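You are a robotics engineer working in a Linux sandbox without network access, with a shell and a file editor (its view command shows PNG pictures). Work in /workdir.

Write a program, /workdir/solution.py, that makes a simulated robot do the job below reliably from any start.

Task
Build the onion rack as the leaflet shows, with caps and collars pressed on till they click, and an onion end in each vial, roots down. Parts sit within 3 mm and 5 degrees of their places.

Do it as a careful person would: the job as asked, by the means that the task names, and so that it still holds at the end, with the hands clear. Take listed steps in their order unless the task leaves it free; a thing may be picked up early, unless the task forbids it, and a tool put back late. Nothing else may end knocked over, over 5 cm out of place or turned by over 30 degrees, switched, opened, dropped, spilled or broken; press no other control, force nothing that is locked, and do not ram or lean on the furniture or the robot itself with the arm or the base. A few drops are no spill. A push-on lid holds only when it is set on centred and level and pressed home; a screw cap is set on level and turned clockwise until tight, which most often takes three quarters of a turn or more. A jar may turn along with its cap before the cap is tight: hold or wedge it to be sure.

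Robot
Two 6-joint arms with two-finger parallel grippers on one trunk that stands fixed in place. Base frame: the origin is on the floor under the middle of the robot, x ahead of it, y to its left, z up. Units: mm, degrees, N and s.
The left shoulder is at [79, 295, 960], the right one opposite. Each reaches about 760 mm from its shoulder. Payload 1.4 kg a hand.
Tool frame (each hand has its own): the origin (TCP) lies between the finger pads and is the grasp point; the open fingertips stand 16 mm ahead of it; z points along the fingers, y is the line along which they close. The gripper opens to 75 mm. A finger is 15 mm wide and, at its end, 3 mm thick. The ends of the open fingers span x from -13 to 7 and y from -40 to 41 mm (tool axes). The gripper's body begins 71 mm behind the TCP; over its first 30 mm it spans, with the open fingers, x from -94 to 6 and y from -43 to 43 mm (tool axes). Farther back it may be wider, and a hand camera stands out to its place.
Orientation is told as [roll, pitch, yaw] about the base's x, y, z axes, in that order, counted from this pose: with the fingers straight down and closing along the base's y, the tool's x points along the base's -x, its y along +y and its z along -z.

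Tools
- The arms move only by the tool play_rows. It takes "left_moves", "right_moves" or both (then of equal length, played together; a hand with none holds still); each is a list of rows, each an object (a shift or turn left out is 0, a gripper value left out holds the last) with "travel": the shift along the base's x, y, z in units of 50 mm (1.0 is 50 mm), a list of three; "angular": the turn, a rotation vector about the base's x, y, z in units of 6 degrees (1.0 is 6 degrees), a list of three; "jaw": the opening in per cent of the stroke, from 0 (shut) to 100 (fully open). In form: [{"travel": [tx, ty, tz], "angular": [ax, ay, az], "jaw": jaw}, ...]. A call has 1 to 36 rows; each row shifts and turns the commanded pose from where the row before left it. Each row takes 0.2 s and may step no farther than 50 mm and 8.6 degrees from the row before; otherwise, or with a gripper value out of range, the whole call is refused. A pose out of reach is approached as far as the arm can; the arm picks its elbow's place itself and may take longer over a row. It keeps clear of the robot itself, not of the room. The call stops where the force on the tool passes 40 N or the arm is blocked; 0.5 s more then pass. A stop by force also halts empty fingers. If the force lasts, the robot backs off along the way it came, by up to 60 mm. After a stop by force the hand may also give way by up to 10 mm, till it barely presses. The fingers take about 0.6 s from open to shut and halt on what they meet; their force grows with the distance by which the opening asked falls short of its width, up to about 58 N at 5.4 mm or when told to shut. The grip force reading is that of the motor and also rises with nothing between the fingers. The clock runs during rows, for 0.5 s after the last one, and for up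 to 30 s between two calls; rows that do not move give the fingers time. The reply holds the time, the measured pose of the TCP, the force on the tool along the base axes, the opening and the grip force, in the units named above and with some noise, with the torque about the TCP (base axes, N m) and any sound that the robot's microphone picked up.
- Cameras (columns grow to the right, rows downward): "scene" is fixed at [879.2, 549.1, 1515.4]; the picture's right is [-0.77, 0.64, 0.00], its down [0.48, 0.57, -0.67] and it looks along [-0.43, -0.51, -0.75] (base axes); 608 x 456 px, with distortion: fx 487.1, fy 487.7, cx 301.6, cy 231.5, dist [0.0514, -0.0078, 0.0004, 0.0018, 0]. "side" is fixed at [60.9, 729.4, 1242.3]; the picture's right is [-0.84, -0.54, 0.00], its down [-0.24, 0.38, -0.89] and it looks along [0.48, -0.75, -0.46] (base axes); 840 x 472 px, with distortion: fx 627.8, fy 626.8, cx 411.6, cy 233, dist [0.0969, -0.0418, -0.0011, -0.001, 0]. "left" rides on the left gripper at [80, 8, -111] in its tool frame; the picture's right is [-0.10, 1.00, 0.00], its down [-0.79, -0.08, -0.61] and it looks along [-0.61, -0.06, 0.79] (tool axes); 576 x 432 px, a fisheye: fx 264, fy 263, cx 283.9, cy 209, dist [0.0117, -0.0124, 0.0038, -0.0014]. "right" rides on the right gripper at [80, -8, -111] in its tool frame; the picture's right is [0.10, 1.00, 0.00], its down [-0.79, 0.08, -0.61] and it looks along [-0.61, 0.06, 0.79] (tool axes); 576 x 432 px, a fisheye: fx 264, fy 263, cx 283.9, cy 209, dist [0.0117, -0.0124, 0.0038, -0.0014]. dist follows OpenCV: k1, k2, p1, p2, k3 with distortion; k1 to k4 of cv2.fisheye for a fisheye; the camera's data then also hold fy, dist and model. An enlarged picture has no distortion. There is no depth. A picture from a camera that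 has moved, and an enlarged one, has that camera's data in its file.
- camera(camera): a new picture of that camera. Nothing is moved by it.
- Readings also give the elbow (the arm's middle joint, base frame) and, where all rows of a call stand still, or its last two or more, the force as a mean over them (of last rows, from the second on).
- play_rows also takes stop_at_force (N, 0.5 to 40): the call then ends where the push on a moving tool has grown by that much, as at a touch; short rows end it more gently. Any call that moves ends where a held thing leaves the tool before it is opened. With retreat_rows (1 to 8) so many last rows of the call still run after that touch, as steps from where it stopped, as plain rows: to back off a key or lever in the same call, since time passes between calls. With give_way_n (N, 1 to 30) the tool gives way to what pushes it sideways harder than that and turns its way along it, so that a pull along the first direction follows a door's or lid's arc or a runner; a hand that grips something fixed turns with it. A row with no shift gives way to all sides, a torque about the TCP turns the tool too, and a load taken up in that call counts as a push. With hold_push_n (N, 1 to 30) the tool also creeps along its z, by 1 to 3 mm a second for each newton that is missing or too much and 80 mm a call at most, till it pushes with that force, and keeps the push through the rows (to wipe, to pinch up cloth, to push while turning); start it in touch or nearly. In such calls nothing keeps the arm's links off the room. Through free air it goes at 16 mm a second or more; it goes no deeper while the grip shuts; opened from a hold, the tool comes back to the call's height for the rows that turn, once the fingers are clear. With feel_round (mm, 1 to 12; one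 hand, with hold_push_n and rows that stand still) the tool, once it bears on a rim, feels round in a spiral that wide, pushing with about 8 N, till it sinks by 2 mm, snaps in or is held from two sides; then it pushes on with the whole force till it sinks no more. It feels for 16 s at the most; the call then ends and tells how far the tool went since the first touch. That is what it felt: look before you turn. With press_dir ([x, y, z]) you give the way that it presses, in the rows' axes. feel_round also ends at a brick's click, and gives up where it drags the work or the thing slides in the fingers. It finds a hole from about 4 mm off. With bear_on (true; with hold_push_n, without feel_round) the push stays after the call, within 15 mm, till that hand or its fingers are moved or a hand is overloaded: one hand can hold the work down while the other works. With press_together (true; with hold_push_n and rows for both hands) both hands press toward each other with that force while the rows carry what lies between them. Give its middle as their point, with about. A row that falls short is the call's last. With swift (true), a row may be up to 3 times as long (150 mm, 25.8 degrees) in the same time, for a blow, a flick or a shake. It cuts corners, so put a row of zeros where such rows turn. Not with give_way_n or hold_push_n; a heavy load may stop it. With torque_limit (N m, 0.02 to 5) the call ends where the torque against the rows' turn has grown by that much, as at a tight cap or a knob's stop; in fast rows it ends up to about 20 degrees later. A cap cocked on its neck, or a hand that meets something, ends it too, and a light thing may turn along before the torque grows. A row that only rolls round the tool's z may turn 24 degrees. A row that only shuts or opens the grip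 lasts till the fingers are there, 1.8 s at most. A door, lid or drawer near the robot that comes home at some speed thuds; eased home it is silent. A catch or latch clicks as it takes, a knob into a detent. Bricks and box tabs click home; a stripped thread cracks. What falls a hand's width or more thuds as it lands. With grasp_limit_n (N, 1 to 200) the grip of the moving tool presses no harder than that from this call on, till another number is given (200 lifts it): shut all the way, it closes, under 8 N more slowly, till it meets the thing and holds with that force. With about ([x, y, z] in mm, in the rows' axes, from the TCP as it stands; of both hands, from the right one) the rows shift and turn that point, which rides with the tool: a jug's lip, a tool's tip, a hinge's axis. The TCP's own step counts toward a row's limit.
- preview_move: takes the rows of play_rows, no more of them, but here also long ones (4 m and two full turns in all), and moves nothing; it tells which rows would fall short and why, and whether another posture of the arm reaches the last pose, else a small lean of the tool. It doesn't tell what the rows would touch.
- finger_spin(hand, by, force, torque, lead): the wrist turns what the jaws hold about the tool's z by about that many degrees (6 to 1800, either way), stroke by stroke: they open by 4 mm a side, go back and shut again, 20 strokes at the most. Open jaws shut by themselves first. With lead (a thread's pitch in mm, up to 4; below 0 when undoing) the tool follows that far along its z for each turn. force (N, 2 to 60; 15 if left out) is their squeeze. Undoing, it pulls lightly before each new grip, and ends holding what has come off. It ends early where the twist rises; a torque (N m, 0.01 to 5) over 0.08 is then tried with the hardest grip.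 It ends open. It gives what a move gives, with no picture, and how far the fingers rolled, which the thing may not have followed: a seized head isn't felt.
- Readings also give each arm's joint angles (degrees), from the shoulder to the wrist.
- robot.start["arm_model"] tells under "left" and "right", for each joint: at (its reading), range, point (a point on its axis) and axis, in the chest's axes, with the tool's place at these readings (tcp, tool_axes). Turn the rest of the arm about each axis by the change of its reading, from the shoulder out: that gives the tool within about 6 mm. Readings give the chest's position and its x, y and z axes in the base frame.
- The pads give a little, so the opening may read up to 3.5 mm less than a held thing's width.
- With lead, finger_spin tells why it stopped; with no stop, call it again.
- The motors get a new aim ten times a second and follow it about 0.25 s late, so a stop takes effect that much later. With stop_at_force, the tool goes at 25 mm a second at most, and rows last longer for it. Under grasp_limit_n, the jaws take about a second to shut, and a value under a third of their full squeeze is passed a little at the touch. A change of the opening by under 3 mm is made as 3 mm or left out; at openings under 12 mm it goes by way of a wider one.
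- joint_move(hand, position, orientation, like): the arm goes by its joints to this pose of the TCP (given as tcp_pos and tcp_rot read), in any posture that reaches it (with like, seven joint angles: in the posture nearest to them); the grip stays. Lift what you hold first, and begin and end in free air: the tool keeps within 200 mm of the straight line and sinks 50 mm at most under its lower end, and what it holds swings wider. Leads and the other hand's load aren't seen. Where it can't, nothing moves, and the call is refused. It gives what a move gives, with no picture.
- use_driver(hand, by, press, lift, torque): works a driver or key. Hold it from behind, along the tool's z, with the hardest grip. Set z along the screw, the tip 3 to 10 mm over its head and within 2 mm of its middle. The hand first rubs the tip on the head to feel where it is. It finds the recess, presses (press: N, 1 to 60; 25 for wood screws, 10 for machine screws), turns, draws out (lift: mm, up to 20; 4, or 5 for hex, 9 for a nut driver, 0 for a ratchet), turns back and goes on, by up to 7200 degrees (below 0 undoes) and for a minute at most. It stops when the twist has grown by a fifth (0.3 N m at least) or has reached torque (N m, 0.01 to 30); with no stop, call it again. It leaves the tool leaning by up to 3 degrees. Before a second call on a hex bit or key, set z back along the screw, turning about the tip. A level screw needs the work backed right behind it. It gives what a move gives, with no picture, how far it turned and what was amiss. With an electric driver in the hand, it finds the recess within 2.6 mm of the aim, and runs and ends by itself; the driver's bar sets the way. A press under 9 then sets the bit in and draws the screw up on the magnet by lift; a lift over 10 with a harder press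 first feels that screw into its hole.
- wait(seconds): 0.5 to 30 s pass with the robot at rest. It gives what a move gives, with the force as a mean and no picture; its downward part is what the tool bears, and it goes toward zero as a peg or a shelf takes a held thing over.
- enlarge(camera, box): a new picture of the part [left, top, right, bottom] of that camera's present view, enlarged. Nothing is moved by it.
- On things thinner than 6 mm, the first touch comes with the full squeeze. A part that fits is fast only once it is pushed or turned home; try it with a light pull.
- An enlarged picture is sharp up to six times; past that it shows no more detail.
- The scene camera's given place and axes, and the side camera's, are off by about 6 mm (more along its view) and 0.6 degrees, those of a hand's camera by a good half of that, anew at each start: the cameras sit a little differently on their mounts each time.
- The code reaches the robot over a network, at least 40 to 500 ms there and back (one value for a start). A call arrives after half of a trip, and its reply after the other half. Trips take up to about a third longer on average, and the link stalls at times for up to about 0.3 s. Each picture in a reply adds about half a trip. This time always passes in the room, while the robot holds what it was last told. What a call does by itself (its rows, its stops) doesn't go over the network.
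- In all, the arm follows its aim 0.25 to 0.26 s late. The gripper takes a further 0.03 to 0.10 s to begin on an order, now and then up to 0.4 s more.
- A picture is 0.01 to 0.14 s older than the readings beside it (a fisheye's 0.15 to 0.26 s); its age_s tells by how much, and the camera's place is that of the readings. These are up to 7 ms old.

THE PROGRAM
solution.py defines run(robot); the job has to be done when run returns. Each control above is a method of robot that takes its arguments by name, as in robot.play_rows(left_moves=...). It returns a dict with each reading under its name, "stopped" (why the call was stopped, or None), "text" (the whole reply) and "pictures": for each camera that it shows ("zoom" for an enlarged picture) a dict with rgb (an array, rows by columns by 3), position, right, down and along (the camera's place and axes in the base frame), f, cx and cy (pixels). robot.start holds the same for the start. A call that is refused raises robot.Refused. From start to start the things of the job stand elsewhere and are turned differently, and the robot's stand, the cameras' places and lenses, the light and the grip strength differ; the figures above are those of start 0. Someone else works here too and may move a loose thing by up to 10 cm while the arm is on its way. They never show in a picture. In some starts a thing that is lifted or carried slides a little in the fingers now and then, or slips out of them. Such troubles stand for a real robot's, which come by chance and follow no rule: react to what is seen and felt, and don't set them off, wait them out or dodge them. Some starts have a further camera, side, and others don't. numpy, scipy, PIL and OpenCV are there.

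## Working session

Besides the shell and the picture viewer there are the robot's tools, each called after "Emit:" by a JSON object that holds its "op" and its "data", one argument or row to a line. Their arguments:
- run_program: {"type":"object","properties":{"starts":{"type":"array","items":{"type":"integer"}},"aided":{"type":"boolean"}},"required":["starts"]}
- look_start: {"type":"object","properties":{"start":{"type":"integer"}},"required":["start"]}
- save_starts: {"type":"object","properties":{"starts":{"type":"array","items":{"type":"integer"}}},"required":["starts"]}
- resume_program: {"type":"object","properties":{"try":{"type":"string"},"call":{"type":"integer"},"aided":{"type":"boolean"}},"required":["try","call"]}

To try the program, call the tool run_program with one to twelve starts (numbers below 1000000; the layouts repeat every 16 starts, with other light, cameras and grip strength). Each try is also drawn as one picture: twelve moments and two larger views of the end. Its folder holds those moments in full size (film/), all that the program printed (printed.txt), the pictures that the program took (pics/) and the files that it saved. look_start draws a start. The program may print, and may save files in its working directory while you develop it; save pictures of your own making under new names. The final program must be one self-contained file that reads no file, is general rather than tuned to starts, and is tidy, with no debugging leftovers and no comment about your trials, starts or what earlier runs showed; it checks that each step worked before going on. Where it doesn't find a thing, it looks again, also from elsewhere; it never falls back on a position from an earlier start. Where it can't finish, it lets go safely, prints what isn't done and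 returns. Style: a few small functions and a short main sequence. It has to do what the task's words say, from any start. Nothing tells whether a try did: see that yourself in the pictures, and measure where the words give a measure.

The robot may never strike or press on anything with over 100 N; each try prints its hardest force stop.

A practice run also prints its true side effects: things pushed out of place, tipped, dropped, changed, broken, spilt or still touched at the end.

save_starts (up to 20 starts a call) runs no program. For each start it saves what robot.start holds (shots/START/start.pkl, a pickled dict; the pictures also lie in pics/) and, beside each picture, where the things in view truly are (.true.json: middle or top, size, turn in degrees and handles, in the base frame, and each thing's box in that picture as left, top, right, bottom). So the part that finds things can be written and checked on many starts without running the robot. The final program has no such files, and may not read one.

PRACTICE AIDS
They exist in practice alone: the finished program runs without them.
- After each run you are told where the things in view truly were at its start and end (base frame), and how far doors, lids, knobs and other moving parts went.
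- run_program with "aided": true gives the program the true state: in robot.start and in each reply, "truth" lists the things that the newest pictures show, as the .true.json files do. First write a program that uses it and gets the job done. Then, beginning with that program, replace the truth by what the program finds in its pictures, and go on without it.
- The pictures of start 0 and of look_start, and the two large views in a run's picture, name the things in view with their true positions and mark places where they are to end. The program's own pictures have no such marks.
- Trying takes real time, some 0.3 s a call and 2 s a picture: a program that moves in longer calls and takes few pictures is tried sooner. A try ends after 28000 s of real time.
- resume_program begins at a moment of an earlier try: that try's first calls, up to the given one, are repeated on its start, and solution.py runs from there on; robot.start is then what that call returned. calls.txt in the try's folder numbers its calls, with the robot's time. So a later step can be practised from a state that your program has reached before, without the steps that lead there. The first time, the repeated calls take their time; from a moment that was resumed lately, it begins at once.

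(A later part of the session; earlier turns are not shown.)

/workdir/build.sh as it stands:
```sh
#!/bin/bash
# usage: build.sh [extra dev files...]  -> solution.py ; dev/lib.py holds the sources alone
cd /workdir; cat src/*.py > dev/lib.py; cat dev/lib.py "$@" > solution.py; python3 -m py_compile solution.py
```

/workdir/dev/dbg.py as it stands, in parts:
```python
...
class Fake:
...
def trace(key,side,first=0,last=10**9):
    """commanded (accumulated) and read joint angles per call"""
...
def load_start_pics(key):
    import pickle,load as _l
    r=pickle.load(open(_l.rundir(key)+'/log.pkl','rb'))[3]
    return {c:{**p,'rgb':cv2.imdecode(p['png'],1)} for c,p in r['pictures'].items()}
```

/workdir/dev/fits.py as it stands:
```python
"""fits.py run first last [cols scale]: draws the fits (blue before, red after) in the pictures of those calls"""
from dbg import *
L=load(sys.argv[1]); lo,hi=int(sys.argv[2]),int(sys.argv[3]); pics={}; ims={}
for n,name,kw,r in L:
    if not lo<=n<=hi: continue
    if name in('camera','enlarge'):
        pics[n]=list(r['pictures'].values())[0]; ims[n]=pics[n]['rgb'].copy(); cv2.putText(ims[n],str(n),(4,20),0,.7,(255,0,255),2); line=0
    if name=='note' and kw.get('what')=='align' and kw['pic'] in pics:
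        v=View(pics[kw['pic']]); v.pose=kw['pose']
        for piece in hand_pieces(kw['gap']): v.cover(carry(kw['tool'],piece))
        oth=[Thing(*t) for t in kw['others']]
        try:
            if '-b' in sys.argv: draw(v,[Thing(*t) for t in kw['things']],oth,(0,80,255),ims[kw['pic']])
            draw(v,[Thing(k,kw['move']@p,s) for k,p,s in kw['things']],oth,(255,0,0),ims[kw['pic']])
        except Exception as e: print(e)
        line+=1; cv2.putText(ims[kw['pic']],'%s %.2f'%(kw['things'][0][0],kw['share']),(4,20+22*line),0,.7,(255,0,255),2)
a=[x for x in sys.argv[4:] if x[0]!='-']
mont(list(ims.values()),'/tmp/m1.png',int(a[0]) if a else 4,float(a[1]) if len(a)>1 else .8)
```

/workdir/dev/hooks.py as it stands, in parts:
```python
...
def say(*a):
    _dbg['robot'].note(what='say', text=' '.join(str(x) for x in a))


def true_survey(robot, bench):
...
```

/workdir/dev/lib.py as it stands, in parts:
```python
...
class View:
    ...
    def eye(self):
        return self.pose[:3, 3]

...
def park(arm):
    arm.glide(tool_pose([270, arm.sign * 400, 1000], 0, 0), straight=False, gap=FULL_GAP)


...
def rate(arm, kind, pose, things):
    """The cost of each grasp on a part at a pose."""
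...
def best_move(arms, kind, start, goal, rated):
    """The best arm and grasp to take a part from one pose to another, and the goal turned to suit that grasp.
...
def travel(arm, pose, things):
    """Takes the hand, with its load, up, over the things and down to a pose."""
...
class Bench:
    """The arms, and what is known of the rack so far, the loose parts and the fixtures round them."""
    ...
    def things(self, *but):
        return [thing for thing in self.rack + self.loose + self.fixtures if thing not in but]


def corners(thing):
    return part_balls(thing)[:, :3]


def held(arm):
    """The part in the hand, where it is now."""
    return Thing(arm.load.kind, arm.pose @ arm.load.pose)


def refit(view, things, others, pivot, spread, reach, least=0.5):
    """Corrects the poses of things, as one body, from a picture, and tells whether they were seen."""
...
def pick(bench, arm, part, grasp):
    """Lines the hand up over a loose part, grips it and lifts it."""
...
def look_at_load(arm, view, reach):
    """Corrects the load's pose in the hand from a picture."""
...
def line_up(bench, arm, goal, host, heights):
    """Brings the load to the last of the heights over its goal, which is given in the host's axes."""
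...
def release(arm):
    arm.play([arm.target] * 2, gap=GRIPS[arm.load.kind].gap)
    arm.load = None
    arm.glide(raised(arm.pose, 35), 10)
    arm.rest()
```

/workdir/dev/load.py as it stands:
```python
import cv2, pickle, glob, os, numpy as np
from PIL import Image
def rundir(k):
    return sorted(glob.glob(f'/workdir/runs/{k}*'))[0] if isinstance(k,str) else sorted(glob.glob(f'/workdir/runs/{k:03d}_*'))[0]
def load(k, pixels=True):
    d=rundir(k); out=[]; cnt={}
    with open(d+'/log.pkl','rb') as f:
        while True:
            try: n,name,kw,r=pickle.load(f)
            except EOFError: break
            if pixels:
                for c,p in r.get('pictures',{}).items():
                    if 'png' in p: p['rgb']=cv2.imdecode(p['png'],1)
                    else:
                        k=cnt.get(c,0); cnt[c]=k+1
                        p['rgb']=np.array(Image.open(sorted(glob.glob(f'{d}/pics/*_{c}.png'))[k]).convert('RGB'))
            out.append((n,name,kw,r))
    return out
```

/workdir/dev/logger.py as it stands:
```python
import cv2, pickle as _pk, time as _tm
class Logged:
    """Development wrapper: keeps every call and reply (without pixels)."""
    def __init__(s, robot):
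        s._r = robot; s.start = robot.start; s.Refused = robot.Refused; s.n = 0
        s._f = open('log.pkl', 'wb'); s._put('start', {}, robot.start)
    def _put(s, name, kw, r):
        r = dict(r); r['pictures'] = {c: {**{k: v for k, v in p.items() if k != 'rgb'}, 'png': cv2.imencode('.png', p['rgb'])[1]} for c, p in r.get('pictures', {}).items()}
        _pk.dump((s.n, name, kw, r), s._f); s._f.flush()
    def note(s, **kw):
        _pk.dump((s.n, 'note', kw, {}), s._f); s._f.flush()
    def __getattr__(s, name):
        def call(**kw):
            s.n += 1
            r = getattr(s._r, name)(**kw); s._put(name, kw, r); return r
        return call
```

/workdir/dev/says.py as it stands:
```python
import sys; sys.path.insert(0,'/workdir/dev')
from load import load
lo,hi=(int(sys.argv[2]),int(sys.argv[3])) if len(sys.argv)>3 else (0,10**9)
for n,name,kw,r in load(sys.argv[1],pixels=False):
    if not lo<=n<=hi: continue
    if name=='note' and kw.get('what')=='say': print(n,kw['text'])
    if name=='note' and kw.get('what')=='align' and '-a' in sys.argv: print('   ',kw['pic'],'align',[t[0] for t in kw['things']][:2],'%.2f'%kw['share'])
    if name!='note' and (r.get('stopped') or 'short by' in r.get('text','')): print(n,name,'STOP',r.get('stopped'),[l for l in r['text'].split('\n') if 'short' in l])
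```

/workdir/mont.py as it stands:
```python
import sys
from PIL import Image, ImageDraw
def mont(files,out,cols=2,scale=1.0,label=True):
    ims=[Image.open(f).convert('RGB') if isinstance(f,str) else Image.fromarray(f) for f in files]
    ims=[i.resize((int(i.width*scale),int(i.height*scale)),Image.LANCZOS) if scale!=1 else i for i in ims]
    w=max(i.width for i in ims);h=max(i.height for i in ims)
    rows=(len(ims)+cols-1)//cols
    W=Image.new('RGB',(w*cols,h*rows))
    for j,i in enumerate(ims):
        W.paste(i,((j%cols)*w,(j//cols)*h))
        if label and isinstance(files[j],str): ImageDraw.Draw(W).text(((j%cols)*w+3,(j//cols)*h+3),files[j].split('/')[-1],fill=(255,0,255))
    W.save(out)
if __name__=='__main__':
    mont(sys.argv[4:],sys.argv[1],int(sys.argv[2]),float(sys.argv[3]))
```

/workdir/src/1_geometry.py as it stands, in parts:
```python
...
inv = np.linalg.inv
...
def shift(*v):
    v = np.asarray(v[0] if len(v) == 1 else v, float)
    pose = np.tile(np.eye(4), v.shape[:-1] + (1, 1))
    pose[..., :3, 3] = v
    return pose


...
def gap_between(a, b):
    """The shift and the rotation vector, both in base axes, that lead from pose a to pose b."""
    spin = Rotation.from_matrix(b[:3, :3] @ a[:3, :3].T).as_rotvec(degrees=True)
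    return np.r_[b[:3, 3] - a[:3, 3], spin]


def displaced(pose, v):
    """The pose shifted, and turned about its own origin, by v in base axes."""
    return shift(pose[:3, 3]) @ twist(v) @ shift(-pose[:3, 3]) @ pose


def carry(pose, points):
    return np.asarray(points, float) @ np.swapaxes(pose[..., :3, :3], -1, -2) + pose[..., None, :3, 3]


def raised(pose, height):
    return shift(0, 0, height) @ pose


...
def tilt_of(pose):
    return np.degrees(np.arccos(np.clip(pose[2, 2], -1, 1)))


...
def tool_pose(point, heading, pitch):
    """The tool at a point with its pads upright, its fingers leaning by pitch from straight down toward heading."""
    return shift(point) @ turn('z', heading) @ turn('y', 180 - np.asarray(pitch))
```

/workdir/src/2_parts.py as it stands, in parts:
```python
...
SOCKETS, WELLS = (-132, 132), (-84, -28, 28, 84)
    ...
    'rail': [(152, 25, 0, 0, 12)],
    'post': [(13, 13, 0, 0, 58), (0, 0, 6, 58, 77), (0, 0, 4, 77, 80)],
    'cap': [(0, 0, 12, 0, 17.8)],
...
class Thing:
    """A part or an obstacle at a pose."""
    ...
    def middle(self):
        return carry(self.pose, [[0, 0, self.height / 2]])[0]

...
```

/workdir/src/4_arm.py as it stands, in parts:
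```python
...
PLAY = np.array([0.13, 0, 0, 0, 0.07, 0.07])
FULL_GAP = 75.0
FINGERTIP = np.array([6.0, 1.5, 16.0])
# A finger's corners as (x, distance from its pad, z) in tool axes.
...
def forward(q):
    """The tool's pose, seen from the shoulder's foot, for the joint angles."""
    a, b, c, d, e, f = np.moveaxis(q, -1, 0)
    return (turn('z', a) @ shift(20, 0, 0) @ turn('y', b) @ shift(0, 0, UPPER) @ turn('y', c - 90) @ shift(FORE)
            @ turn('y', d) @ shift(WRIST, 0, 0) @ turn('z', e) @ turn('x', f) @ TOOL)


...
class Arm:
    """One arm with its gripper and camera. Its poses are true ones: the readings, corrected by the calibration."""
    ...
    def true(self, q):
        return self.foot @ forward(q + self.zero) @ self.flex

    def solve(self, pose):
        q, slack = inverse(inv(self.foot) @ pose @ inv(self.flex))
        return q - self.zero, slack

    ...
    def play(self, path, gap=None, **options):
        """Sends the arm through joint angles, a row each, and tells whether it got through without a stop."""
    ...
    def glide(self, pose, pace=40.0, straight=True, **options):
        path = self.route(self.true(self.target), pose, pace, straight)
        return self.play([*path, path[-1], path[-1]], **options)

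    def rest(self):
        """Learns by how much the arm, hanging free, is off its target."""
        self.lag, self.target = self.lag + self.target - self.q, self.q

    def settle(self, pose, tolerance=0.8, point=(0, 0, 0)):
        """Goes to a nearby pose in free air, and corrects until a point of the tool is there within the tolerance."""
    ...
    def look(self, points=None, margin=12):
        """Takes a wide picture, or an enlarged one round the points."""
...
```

View /workdir/runs/011_start22/film.png

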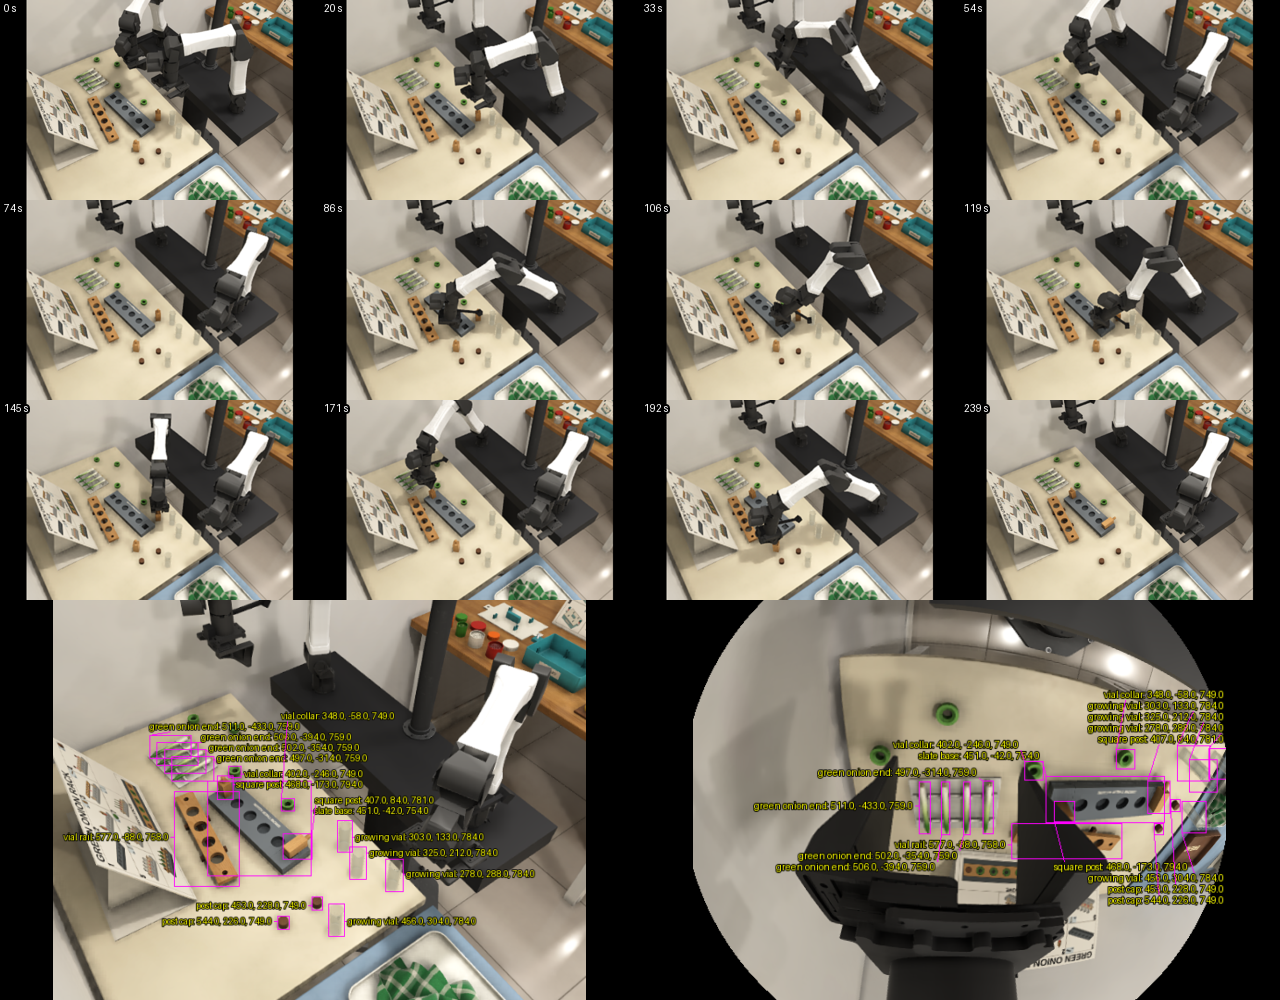

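```bash
cd /workdir/dev && cat > t9.py <<'EOF'
from dbg import *
def jac(a,q):
    P=a.shoulder@forward(q)
    return np.array([gap_between(P,a.shoulder@forward(q+1e-3*e))/1e-3 for e in np.eye(6)]).T
for side in('left','right'):
    a=Arm(Fake({**load('011',False)[0][3],'pictures':load_start_pics('011')}),side)
    D=[];T=[]
    for n,path,q,r,kw in trace('011',side,0,131):
        if path is None: continue
        J=jac(a,q); F=np.array(r.get(side+'_mean force',r[side+'_ft_force'])); M=np.array(r[side+'_torque'])
        tau=J[:3].T@F*180/np.pi/1000+J[3:].T@M
        D.append(path[-1]-q);T.append(tau)
        if side=='left' and 46<n<73: print(n,D[-1],tau,F,M)
    D,T=np.array(D),np.array(T)
    print(side,[(round(np.polyfit(np.radians(D[:,j]),T[:,j],1)[0],1),round(np.corrcoef(D[:,j],T[:,j])[0,1],2)) for j in range(6)])
EOF
python3 t9.py; python3 fits.py 011 77 137 5 0.7
```

```text
47 [ 0.32  1.19  0.18 -0.85 -0.43  0.29] [-0.05 -1.05  0.48  1.04  0.06 -0.02] [-4.06  2.02  3.91] [ 0.03 -0.12  0.01]
48 [ 0.33  1.64  0.5  -1.62 -0.44  0.31] [-0.01 -2.96 -1.81 -0.22  0.06 -0.06] [ 1.05 -0.76  6.23] [0.1  0.01 0.07]
49 [ 0.31  2.06  0.83 -2.36 -0.45  0.39] [-0.35 -2.55 -0.49  0.91 -0.04 -0.04] [-3.43  0.96  7.08] [ 0.09 -0.03  0.01]
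50 [ 0.3   2.53  1.09 -3.11 -0.45  0.38] [-0.37 -4.48 -2.63 -0.22 -0.06 -0.02] [ 0.92 -1.38  9.59] [0.1  0.03 0.  ]
51 [ 0.32  2.93  1.42 -3.83 -0.45  0.39] [-0.16 -4.91 -2.54  0.08 -0.01 -0.08] [-0.15 -0.46 10.99] [0.07 0.   0.06]
52 [ 0.32  3.44  1.6  -4.52 -0.45  0.4 ] [-0.27 -5.72 -2.98  0.11 -0.04 -0.03] [-0.03 -0.65 12.87] [0.1  0.05 0.01]
53 [ 0.32  3.94  1.8  -5.22 -0.45  0.4 ] [-0.28 -6.43 -3.19  0.29  0.   -0.01] [-0.6  -0.34 14.72] [ 0.14  0.04 -0.01]
54 [ 0.18  2.    0.29 -2.9  -0.12  0.36] [-0.47 -3.1  -1.39  0.29 -0.06 -0.01] [-1.14 -0.48  7.35] [ 0.13  0.   -0.02]
55 [ 0.19  1.05 -0.17 -1.48 -0.12  0.36] [-0.36 -0.81 -0.02  0.48 -0.07 -0.01] [-1.65  0.05  2.61] [ 0.1   0.06 -0.02]
56 [ 0.18  0.17 -0.77 -0.   -0.12  0.36] [-0.07 -0.01 -0.57 -0.55 -0.    0.  ] [ 2.16 -1.31 -0.8 ] [0.05 0.05 0.  ]
57 [ 0.19 -0.63 -1.1   0.93 -0.14  0.36] [-0.04  0.68 -0.15 -0.56 -0.   -0.  ] [ 1.77 -1.05 -2.39] [-0.01 -0.04  0.01]
58 [ 0.12 -0.52 -1.91  1.22 -0.06  0.29] [-0.24  1.68  0.91 -0.02 -0.1  -0.02] [-0.43 -0.35 -3.8 ] [-0.04 -0.03  0.  ]
59 [ 0.11 -0.53 -1.86  1.18 -0.06  0.28] [-0.14  1.08  0.62  0.01 -0.01 -0.02] [-0.38 -0.16 -2.42] [ 0.02 -0.05  0.01]
60 [ 0.28 -0.91  0.71 -1.11 -0.51 -0.24] [-0.13  0.32 -1.34 -0.76  0.03  0.05] [ 4.9  -2.96 -2.67] [0.1  0.   0.01]
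61 [ 0.3   0.36  0.34 -0.24 -0.49  0.52] [-0.17 -1.24 -1.06 -0.46 -0.04 -0.07] [ 0.54 -0.87  2.66] [0.04 0.07 0.07]
62 [ 0.22  0.62 -0.56 -0.34 -0.2   0.44] [-0.25 -0.68  0.51  0.34 -0.08 -0.09] [-3.27  0.94  3.09] [0.04 0.07 0.07]
63 [ 0.26  0.99  0.17 -0.06 -0.27  0.53] [-0.42 -1.68 -0.81 -0.32 -0.13 -0.1 ] [-1.4  -0.48  4.46] [0.05 0.08 0.08]
64 [ 0.22  1.29  0.3   0.81 -0.16  0.31] [-0.26 -1.42 -0.    0.06 -0.08 -0.12] [-3.29  0.86  4.68] [0.03 0.06 0.1 ]
65 [ 0.24  1.61  0.35  1.55 -0.22  0.36] [-0.4  -1.55  0.01  0.03 -0.17 -0.15] [-3.77  0.85  5.05] [-0.03  0.06  0.08]
66 [ 0.22  1.79  0.5   2.42 -0.15  0.31] [-0.22 -2.05 -0.67 -0.34 -0.07 -0.08] [-2.49  0.6   5.54] [0.01 0.01 0.08]
67 [ 0.11  1.71  0.57  3.16 -0.26  0.17] [ 0.01 -1.9  -0.32 -0.22 -0.03 -0.09] [-3.09  1.51  5.46] [-0.07 -0.01  0.06]
68 [ 0.12  2.09  0.67  2.94 -0.45  0.21] [-0.02 -2.58 -0.93 -0.5  -0.02 -0.09] [-2.51  1.09  6.84] [-0.01  0.05  0.08]
69 [ 0.14 -0.34  0.58  4.19 -0.5   0.17] [ 0.1   0.5  -0.48 -0.29  0.04 -0.04] [ 2.5  -1.18 -2.51] [-0.1  -0.11  0.04]
70 [ 0.1  -0.34  0.23  1.62 -0.69  0.13] [-0.18  0.68  0.03 -0.05 -0.06 -0.03] [ 1.05 -1.03 -2.31] [-0.06 -0.09  0.02]
71 [ 0.07 -0.98 -0.15  0.66 -0.58  0.09] [ 0.04  1.03  0.03 -0.08  0.05 -0.01] [ 2.   -1.04 -3.49] [-0.04 -0.1   0.04]
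72 [ 0.14 -1.   -0.33  0.46 -0.66  0.11] [ 0.16  1.45  0.61  0.21  0.09 -0.  ] [ 1.27 -0.38 -3.94] [-0.01 -0.06  0.04]
left [(np.float64(-43.0), np.float64(-0.57)), (np.float64(-68.7), np.float64(-0.8)), (np.float64(-77.6), np.float64(-0.67)), (np.float64(-3.5), np.float64(-0.1)), (np.float64(-2.8), np.float64(-0.21)), (np.float64(-10.2), np.float64(-0.6))]
right [(np.float64(-64.3), np.float64(-0.75)), (np.float64(-13.4), np.float64(-0.23)), (np.float64(-121.7), np.float64(-0.77)), (np.float64(31.2), np.float64(0.26)), (np.float64(0.4), np.float64(0.02)), (np.float64(-8.8), np.float64(-0.55))]
```

View /tmp/m1.png

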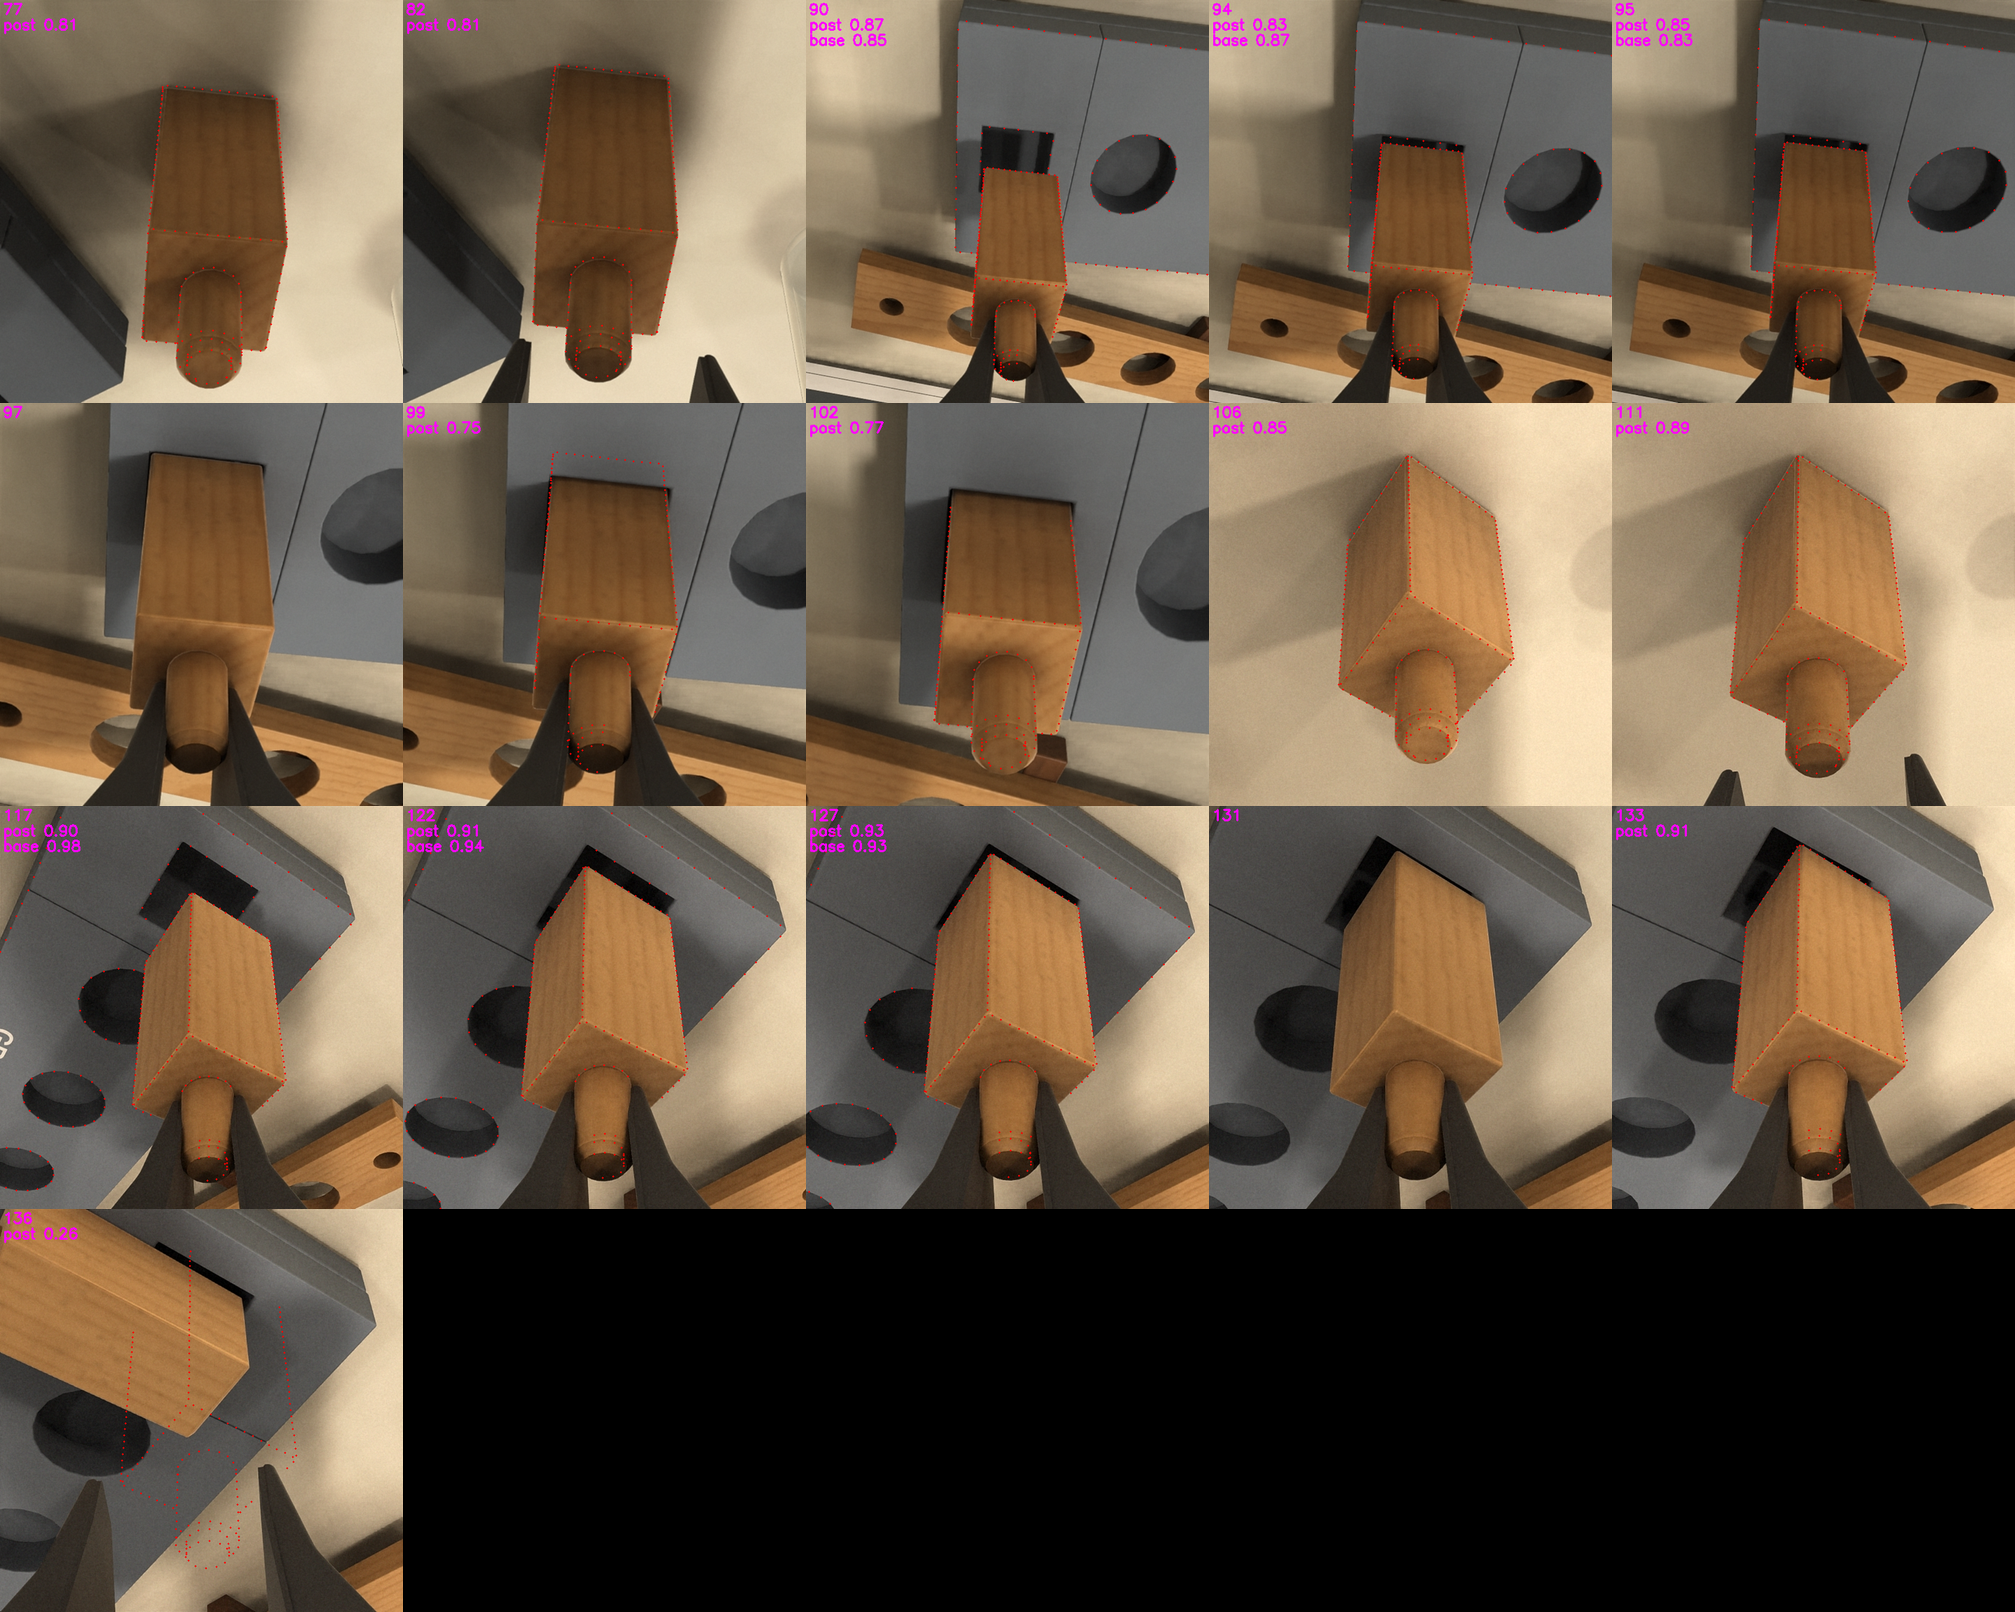

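```bash
cd /workdir && python3 - <<'EOF'
p='src/4_arm.py'; s=open(p).read()
s=s.replace("FULL_GAP = 75.0\n","STIFFNESS = np.array([80.0, 80, 80, 10, 10, 10])\nFULL_GAP = 75.0\n")
s=s.replace('''    def rest(self):
''','''    def bear(self, steps, point):
        """Goes through steps, each a pose, the force to push with there through a point of the tool, and its rows."""
        path = [self.target]
        for pose, force, rows in steps:
            q = self.solve(pose)[0]
            spots = carry(self.true(q + 0.01 * np.vstack([np.zeros(6), np.eye(6)])), [point])[:, 0]
            torque = np.degrees((spots[1:] - spots[0]) / 0.01 @ force) / 1000
            path += list(np.linspace(path[-1], q + np.degrees(torque / STIFFNESS), rows + 1)[1:])
        return self.play([*path[1:], path[-1]])

    def relax(self):
        """Stops pushing, and stays where the arm is."""
        rows = int(np.abs(self.target - self.q).max() / 2) + 2
        self.play(np.linspace(self.target, self.q, rows + 1)[1:])

    def rest(self):
''')
open(p,'w').write(s)
p='src/2_parts.py'; s=open(p).read()
s=s.replace("'post': [(13, 13, 0, 0, 58)","'post': [(12.8, 12.8, 0, 0.2, 57.8)")
open(p,'w').write(s)
EOF
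cat > dev/exp8.py <<'EOF'


def slip_in(arm, goal, depth, way, tilt=6, down=2.5, side=3):
    def at(height, back, tilt):
        return displaced(raised(goal, height), np.r_[-back * way, tilt * np.cross(Z, way)]) @ inv(arm.load.pose)
    foot = arm.load.pose[:3, 3]
    arm.glide(at(depth + 6, 4, tilt), 10); arm.settle(at(depth + 6, 4, tilt), 1.2, foot)
    e=lambda: gap_between(goal, held(arm).pose)
    arm.bear([(at(depth, 4, tilt), -down * Z, 4)], foot); e1=e()
    arm.bear([(at(depth - 1, 0, tilt), -down * Z + side * way, 6)], foot); e2=e()
    arm.bear([(at(depth - 3, 0, 0), -down * Z + 0.7 * side * way, 6)], foot); e3=e()
    arm.bear([(at(0, 0, 0), -down * Z, 6)], foot); e4=e()
    say(' ',e1,e2,e3,e4)
    return e4[2] < 5


def wiggle_in(arm, goal, depth, down=2):
    foot = arm.load.pose[:3, 3]; at=lambda h: raised(goal,h)@inv(arm.load.pose)
    arm.settle(at(depth+4), 1, foot)
    arm.bear([(at(depth-3), -down*Z, 4)]+[(at(depth-3), -down*Z+(0.5+3*k/30)*np.array([np.cos(k*1.0),np.sin(k*1.0),0]),1) for k in range(30)], foot); e1=gap_between(goal, held(arm).pose)
    arm.bear([(at(0), -down * Z, 4)], foot); e4=gap_between(goal, held(arm).pose); say(' ',e1,e4)
    return e4[2] < 5


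def run(robot):
    robot=Logged(robot); bench=Bench(robot); true_survey(robot,bench); base=bench.rack[0]
    a=bench.arms[0]; rng=np.random.default_rng(1)
    for pitch in(45,):
        P=tool_pose(carry(base.pose,[[120,-32*np.sign(base.pose[0,1])*-1,28]])[0],-30,pitch)@shift(-6*(pitch>5),0,-16)
        a.play([a.target],gap=0); travel(a,raised(P,15),bench.things()); a.settle(raised(P,5)); say('stiff',pitch)
        for F in(3,8,15,22,30,15,3):
            ok=a.bear([(P,-F*Z,5)],[6,0,16]); say(F,ok,'dq',a.target-a.q,'dp',gap_between(P,a.pose),'F',a.reply['left_ft_force'])
            if not ok: break
        a.relax(); a.glide(raised(P,30)); a.rest()
    park(a)
    posts=sorted([t for t in bench.loose if t.kind=='post'],key=lambda t:t.middle[1])
    for part,x in zip(posts,SOCKETS):
        G=base.pose@shift(x,0,14); oth=bench.things(part)
        m=best_move(bench.arms,'post',part.pose,G,lambda a,P:rate(a,'post',P,oth)); a=m.arm
        say('move',a.side,m.cost,'pitch',180-tilt_of(m.goal@m.grasp))
        pick(bench,a,part,m.grasp); say('gap',a.gap,'load',gap_between(inv(m.grasp),a.load.pose))
        goal=inv(base.pose)@m.goal
        line_up(bench,a,goal,base,(30,20,18))
        for trial in range(13):
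            off=np.r_[rng.uniform(-2.5,2.5,2),0]*(trial<12); T=shift(off)@base.pose@goal
            way=base.pose[:3,:3]@[*[(1,1),(1,-1),(-1,-1),(-1,1)][trial//2%4],0]/2**.5
            say('trial',trial,off,way,'slip' if trial%2==0 else 'wiggle')
            ok=slip_in(a,T,14,way) if trial%2==0 else wiggle_in(a,T,14); say('  ->',ok)
            a.relax()
            if trial<12:
                a.glide(raised(a.pose,22 if ok else 8),6); a.rest()
                view=a.look(np.vstack([corners(held(a)), carry(base.pose @ goal, [[30, 30, 0], [-30, -30, 0]])]))
                look_at_load(a,view,4); refit(view, bench.rack, [held(a)], shift((base.pose @ goal)[:3, 3]), [3, 3, 2, 0.3, 0.3, 0.5], 4)
                say('  load',gap_between(inv(m.grasp),a.load.pose))
        th=held(a); release(a); bench.rack.append(Thing('post',base.pose@goal))
        park(a)
EOF
./build.sh dev/logger.py dev/hooks.py dev/exp8.py
```

```text
(no output)
```

Emit:
{"op": "run_program", "data": {
  "starts": [22,17],
  "aided": true
}}

```text
start 22: the program ran to its end; ended at 586 s after 326 calls; force stops 0; side effects: none; picture: runs/012_start22/film.png
truly, at the start (base frame, mm): slate base middle [451.0, -42.0, 754.0], turned -83.0 degrees; square post middle [529.0, 159.0, 780.0], turned 46.0 degrees; square post middle [345.0, 71.0, 780.0], turned -121.0 degrees; vial rail middle [577.0, -88.0, 758.0], turned -96.0 degrees; growing vial middle [278.0, 288.0, 784.0], turned -142.0 degrees; green onion end middle [497.0, -314.0, 759.0], turned -84.0 degrees; growing vial middle [325.0, 212.0, 784.0], turned -78.0 degrees; green onion end middle [502.0, -354.0, 759.0], turned -84.0 degrees; growing vial middle [456.0, 304.0, 784.0], turned -88.0 degrees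; green onion end middle [506.0, -394.0, 759.0], turned -84.0 degrees; growing vial middle [303.0, 133.0, 784.0], turned -45.0 degrees; green onion end middle [511.0, -433.0, 759.0], turned -84.0 degrees; post cap middle [453.0, 228.0, 749.0], turned -61.0 degrees; post cap middle [544.0, 226.0, 749.0], turned -143.0 degrees; vial collar middle [402.0, -246.0, 749.0], turned 5.0 degrees; vial collar middle [348.0, -58.0, 749.0], turned 44.0 degrees
truly, at the end (base frame, mm): slate base middle [451.0, -42.0, 754.0], turned -83.0 degrees; square post middle [469.0, 59.0, 808.0], turned 7.0 degrees; square post middle [468.0, -173.0, 794.0], turned -173.0 degrees; vial rail middle [577.0, -88.0, 758.0], turned -96.0 degrees; growing vial middle [278.0, 288.0, 784.0], turned -142.0 degrees; green onion end middle [497.0, -314.0, 759.0], turned -84.0 degrees; growing vial middle [325.0, 212.0, 784.0], turned -78.0 degrees; green onion end middle [502.0, -354.0, 759.0], turned -84.0 degrees; growing vial middle [456.0, 304.0, 784.0], turned -88.0 degrees; green onion end middle [506.0, -394.0, 759.0], turned -84.0 degrees; growing vial middle [303.0, 133.0, 784.0], turned -45.0 degrees; green onion end middle [511.0, -433.0, 759.0], turned -84.0 degrees; post cap middle [453.0, 228.0, 749.0], turned -61.0 degrees; post cap middle [544.0, 226.0, 749.0], turned -143.0 degrees; vial collar middle [402.0, -246.0, 749.0], turned 5.0 degrees; vial collar middle [348.0, -58.0, 749.0], turned 44.0 degrees

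start 17: the program ran to its end; ended at 683 s after 326 calls; force stops 0; side effects: none; picture: runs/012_start17/film.png
truly, at the start (base frame, mm): slate base middle [424.0, -92.0, 754.0], turned -92.0 degrees; square post middle [339.0, 47.0, 780.0], turned 41.0 degrees; square post middle [731.0, 237.0, 780.0], turned -31.0 degrees; vial rail middle [573.0, -65.0, 758.0], turned -83.0 degrees; growing vial middle [282.0, 286.0, 784.0], turned 29.0 degrees; green onion end middle [451.0, -314.0, 759.0], turned -70.0 degrees; growing vial middle [375.0, 159.0, 784.0], turned -76.0 degrees; green onion end middle [465.0, -352.0, 759.0], turned -70.0 degrees; growing vial middle [310.0, 207.0, 784.0], turned -111.0 degrees; green onion end middle [479.0, -390.0, 759.0], turned -70.0 degrees; growing vial middle [465.0, 192.0, 784.0], turned -117.0 degrees; green onion end middle [492.0, -427.0, 759.0], turned -70.0 degrees; post cap middle [500.0, 96.0, 749.0], turned 82.0 degrees; post cap middle [592.0, 151.0, 749.0], turned -53.0 degrees; vial collar middle [476.0, -536.0, 749.0], turned 23.0 degrees; vial collar middle [603.0, -313.0, 749.0], turned -73.0 degrees
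truly, at the end (base frame, mm): slate base middle [424.0, -92.0, 754.0], turned -92.0 degrees; square post middle [420.0, -224.0, 794.0], turned -2.0 degrees; square post middle [437.0, 36.0, 802.0], turned -92.0 degrees; vial rail middle [573.0, -65.0, 758.0], turned -83.0 degrees; growing vial middle [282.0, 286.0, 784.0], turned 29.0 degrees; green onion end middle [451.0, -314.0, 759.0], turned -70.0 degrees; growing vial middle [375.0, 158.0, 784.0], turned -76.0 degrees; green onion end middle [465.0, -352.0, 759.0], turned -70.0 degrees; growing vial middle [310.0, 207.0, 784.0], turned -111.0 degrees; green onion end middle [479.0, -390.0, 759.0], turned -70.0 degrees; growing vial middle [465.0, 249.0, 756.0], turned -180.0 degrees; green onion end middle [492.0, -427.0, 759.0], turned -70.0 degrees; post cap middle [500.0, 96.0, 749.0], turned 82.0 degrees; post cap middle [592.0, 151.0, 749.0], turned -53.0 degrees; vial collar middle [476.0, -536.0, 749.0], turned 23.0 degrees; vial collar middle [603.0, -313.0, 749.0], turned -73.0 degrees
```

```bash
cd /workdir/dev; python3 says.py 012_start22 | head -120
```

```text
45 stiff 45
46 3 True dq [-0.   1.3  0.2  2.   0.1 -0. ] dp [-3.3  1.7 -0.6  0.2  0.5 -0. ] F [-1.3, 0.6, 7.8]
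47 8 True dq [ 0.1  2.9  1.3  5.9 -0.5 -0.1] dp [-3.6  2.6 -1.6  0.8  0.5  0.2] F [-2.1, 1.4, 12.7]
48 15 True dq [ 0.1  5.   2.8 11.1 -0.4 -0.2] dp [-5.8  3.9 -3.8  1.2  1.   0.1] F [-5.6, 1.0, 20.8]
49 22 True dq [ 0.2  6.7  3.9 16.6 -0.3 -0.3] dp [-10.9   6.1 -10.9   1.8   2.1  -0. ] F [-1.8, 0.6, 24.1]
50 30 True dq [ 0.2  9.2  5.5 22.9 -0.2 -0.3] dp [-12.7   7.1 -12.3   2.1   2.4  -0. ] F [-0.8, 0.3, 31.1]
51 15 True dq [ 0.2  5.1  2.7 11.3 -0.3 -0.3] dp [-5.9  3.2 -3.2  1.2  0.9 -0.1] F [-2.5, 1.3, 15.5]
52 3 True dq [ 0.2  1.3  0.3  2.  -0.5 -0.3] dp [-2.6  1.1 -0.   0.7  0.1 -0.1] F [-0.2, 0.2, 2.0]
55 move right 0.036190074185926444 pitch 15.0
65 gap 10.6 load [-0.4 -0.2 -1.2  0.   0.3  0. ]
74 trial 0 [0.1 2.3 0. ] [-0.8  0.6 -0. ] slip
80   [ 0.2 -3.  12.  -3.9 -4.2 -0.1] [-1.7 -0.9 11.  -3.5 -4.  -0.3] [-2.8 -0.   8.  -0.3  0.2 -0.4] [-1.2 -2.9 -0.4 -0.5  0.4 -0.2]
80   -> True
83   load [-1.1  0.5  0.6  0.8  1.2  1.7]
83 trial 1 [-1.8  2.2  0. ] [-0.8  0.6 -0. ] wiggle
89   [-12.1  -0.9  11.6  -0.6   2.2   0.3] [-9.5  1.4 11.3 -0.3  1.6  0.3]
89   -> False
92   load [-1.7  0.4  0.6  0.8  0.7  1.1]
92 trial 2 [-0.9 -0.4  0. ] [ 0.6  0.8 -0. ] slip
99   [-4.6 -4.  12.6 -5.   4.2  0. ] [ 1.1  0.7  9.8 -4.5  3.7 -0. ] [ 1.8  0.8  5.1 -0.1  0.2 -0.3] [ 0.9 -1.1 -1.7 -0.4  0.1 -0.1]
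99   -> True
102   load [-2.1  0.5  0.5  0.7  0.3  1.2]
102 trial 3 [ 1.6 -0.5  0. ] [ 0.6  0.8 -0. ] wiggle
105   [-6.4 -2.9  9.3 -0.5  0.8 -0.1] [-3.2 -0.  -1.  -0.   0.4 -0.1]
105   -> True
108   load [-1.3  0.1  0.1  0.9  0.2  0.8]
108 trial 4 [ 0.2 -2.4  0. ] [ 0.8 -0.6  0. ] slip
114   [-5.2  1.9 13.1  3.6  5.4  0.1] [-0.7 -1.7 10.1  3.   5.2  0. ] [-0.  -2.2  5.5 -0.1  0.7  0.1] [-2.2  0.2 -1.3  0.1  0.8  0.3]
114   -> True
117   load [-3.   0.8  1.7  0.7 -0.2  1. ]
117 trial 5 [1.3 0.2 0. ] [ 0.8 -0.6  0. ] wiggle
122   [-13.2  -5.8  11.   -1.1   2.1   0. ] [-10.8  -2.5  10.6  -0.7   1.4   0.2]
122   -> False
125   load [-4.5  0.8  0.1  0.6 -1.8  1.1]
125 trial 6 [-0.9  1.4  0. ] [-0.6 -0.8  0. ] slip
130   [ 0.4  1.5 13.2  4.7 -3.5 -0.1] [-1.3 -4.  12.1  4.5 -3.6 -0.4] [-1.8 -3.8  8.7  0.2 -0.2 -0.3] [ 0.2 -1.6 -0.4  0.3 -0.1 -0.3]
130   -> True
133   load [-4.8  0.8  0.1  0.5 -2.1  0.6]
133 trial 7 [-1.  -0.2  0. ] [-0.6 -0.8  0. ] wiggle
138   [-3.4 -2.8  6.8 -0.6  1.  -0.1] [-1.  -0.1  0.  -0.1  0.4 -0.1]
138   -> True
141   load [-4.   1.   0.9  0.1 -2.   0.1]
141 trial 8 [-1.8 -0.5  0. ] [-0.8  0.6 -0. ] slip
147   [ 0.2 -1.8 11.8 -3.7 -4.3  0.2] [-2.9  1.7 10.6 -3.2 -4.1  0. ] [-2.7  2.   7.4  0.2  0.3  0.2] [-0.8 -0.3 -1.1 -0.1  0.4  0. ]
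147   -> True
150   load [-4.8  0.3  2.   0.9 -2.1  0.6]
150 trial 9 [-1.5 -1.2  0. ] [-0.8  0.6 -0. ] wiggle
154   [-3.8 -1.7  8.6 -0.4  0.8 -0.1] [-0.6  0.3 -0.9  0.1  0.2 -0. ]
154   -> True
157   load [-6.7  0.9  0.6  0.4 -3.5  0.6]
157 trial 10 [ 1.3 -1.1  0. ] [0.6 0.8 0. ] slip
163   [-3.8 -2.3 14.4 -4.8  4.1 -0.1] [-1.1  2.1 10.5 -4.5  3.8 -0.1] [-0.5  2.3  3.2 -0.4  0.2  0.1] [-1.3  0.3  0.1 -0.4  0.2 -0. ]
163   -> True
166   load [-6.5  0.8  0.4  0.5 -3.5  0.8]
166 trial 11 [-0.1  2.4  0. ] [0.6 0.8 0. ] wiggle
170   [-4.7 -0.5 13.5  0.   0.9  0.5] [-1.9  2.  13.1  0.5  0.3  0.2]
170   -> False
173   load [-6.6  0.8  0.6  0.6 -3.5  1.1]
173 trial 12 [0. 0. 0.] [ 0.8 -0.6  0. ] slip
179   [-3.   1.5 14.1  3.4  4.9  0.1] [ 0.8 -2.5  9.8  3.1  4.7 -0.1] [ 1.4 -3.   4.6 -0.2  0.4 -0.1] [-0.5 -0.3  0.1  0.   0.4  0. ]
179   -> True
183 move left 0.09378332378851306 pitch 15.391389570189858
197 gap 10.6 load [ 0.4  0.1  0.7  0.   0.  -0. ]
208 trial 0 [ 0.2 -1.1  0. ] [-0.8  0.6 -0. ] slip
214   [ 0.2 -1.  14.6 -3.5 -4.4  0.1] [-6.1  5.4 12.4 -2.8 -3.9  0.3] [-6.5  5.4  7.8  0.4  0.9  0.4] [-5.   4.2  6.1  0.4  0.8  0.4]
214   -> False
217   load [-2.1 -0.1 -2.4 -0.2 -1.3 -0.4]
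217 trial 1 [-1.7  2.3  0. ] [-0.8  0.6 -0. ] wiggle
221   [-2.7 -2.1 11.9 -0.3  0.3 -0.1] [-0.8 -0.3  3.9  0.  -0.  -0. ]
221   -> True
224   load [ 0.3  0.6 -0.7 -0.9 -0.9 -0.7]
224 trial 2 [ 0.1 -1.9  0. ] [ 0.6  0.8 -0. ] slip
231   [-3.3 -1.6 14.1 -4.4  4.   0.3] [-1.8  0.6 13.9 -4.1  3.8  0.1] [-1.2  1.6 14.7 -0.2  0.3 -0.1] [-3.  -1.3 13.7 -0.3  0.3 -0.3]
231   -> False
234   load [ 0.1  0.8 -0.6 -1.4 -0.7 -0.8]
234 trial 3 [0.6 1.4 0. ] [ 0.6  0.8 -0. ] wiggle
239   [ -5.5 -16.6  15.5  -2.8   1.2  -0.8] [ -3.2 -14.2  14.4  -2.5   0.8  -0.5]
239   -> False
242   load [-0.6  0.9 -0.8 -1.3 -1.2 -0.2]
242 trial 4 [0.6 2.1 0. ] [ 0.8 -0.6  0. ] slip
251   [-3.4  2.7 15.6  3.8  4.9  0. ] [ 22.1 -13.5  16.    1.2   1.   -0.3] [ 22.4 -13.2  16.8  -1.9  -3.7  -0.4] [ 21.5 -11.7  15.9  -2.   -3.8  -0.3]
251   -> False
254   load [-0.9  1.  -0.5 -1.2 -1.5  0.4]
254 trial 5 [-2.3  0.1  0. ] [ 0.8 -0.6  0. ] wiggle
260   [-3.1 -3.1 13.9 -1.   0.2 -0.1] [-1.4 -0.9 13.3 -0.8  0.   0.1]
260   -> False
263   load [-0.8  1.   1.  -1.2 -1.   1.2]
263 trial 6 [-0.2 -2.2  0. ] [-0.6 -0.8 -0. ] slip
269   [-0.3  4.8 14.2  5.  -3.   0. ] [-5.5 -3.3 14.4  4.5 -2.7 -0.3] [-4.6 -7.2 13.4 -0.7  0.6 -0.4] [-2.7 -4.7 12.6 -0.6  0.4 -0.2]
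269   -> False
272   load [-0.7  0.9  0.9 -1.4 -0.9  0.4]
272 trial 7 [0.7 1.8 0. ] [-0.6 -0.8 -0. ] wiggle
275   [-10.7  -9.8  12.5  -1.9   1.3  -0.6] [-8.7 -7.6 11.5 -1.6  1.1 -0.4]
275   -> False
278   load [-0.7  0.9  0.9 -1.4 -0.9  0.4]
278 trial 8 [ 0.5 -1.2  0. ] [-0.8  0.6 -0. ] slip
283   [-2.2  2.7 10.3 -2.7 -4.   0.3] [-12.7  12.4   8.1  -1.5  -2.7   0.7] [-13.   11.9   9.1   1.8   2.2   0.5] [-12.1  11.1   8.7   1.6   2.    0.5]
283   -> False
286   load [-3.1  2.7 -0.4 -2.1 -1.3  0.6]
286 trial 9 [1.7 0.  0. ] [-0.8  0.6 -0. ] wiggle
290   [-12.   -1.2  12.9  -0.3   2.2   0. ] [-10.2   1.3  11.4   0.    1.9  -0.1]
290   -> False
293   load [-3.1  2.7 -0.4 -2.1 -1.3  0.6]
293 trial 10 [0.1 1.3 0. ] [ 0.6  0.8 -0. ] slip
302   [-3.4 -1.5 13.4 -4.6  3.6 -0.1] [ 9.5 11.9 14.3 -3.   2.   0.3] [ 9.2 10.8 14.4  1.5 -1.4  0.7] [ 7.8  9.2 13.6  1.2 -1.5  0.5]
302   -> False
305   load [-3.1  2.7 -0.4 -2.1 -1.3  0.6]
305 trial 11 [-1.8  1.6  0. ] [ 0.6  0.8 -0. ] wiggle
310   [-10.6  -1.6  12.5  -0.3   1.7  -0.1] [-9.   0.5 11.2 -0.1  1.5  0. ]
310   -> False
313   load [-3.1  2.7 -0.4 -2.1 -1.3  0.6]
313 trial 12 [0. 0. 0.] [ 0.8 -0.6  0. ] slip
322   [-4.2  3.1 13.2  3.6  5.  -0. ] [ 28.8 -20.7  15.2  -0.   -0.4  -0.3] [ 22.8 -14.9  15.3  -2.5  -3.7  -0.3] [ 21.5 -13.8  13.8  -2.6  -4.   -0.3]
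322   -> False
```

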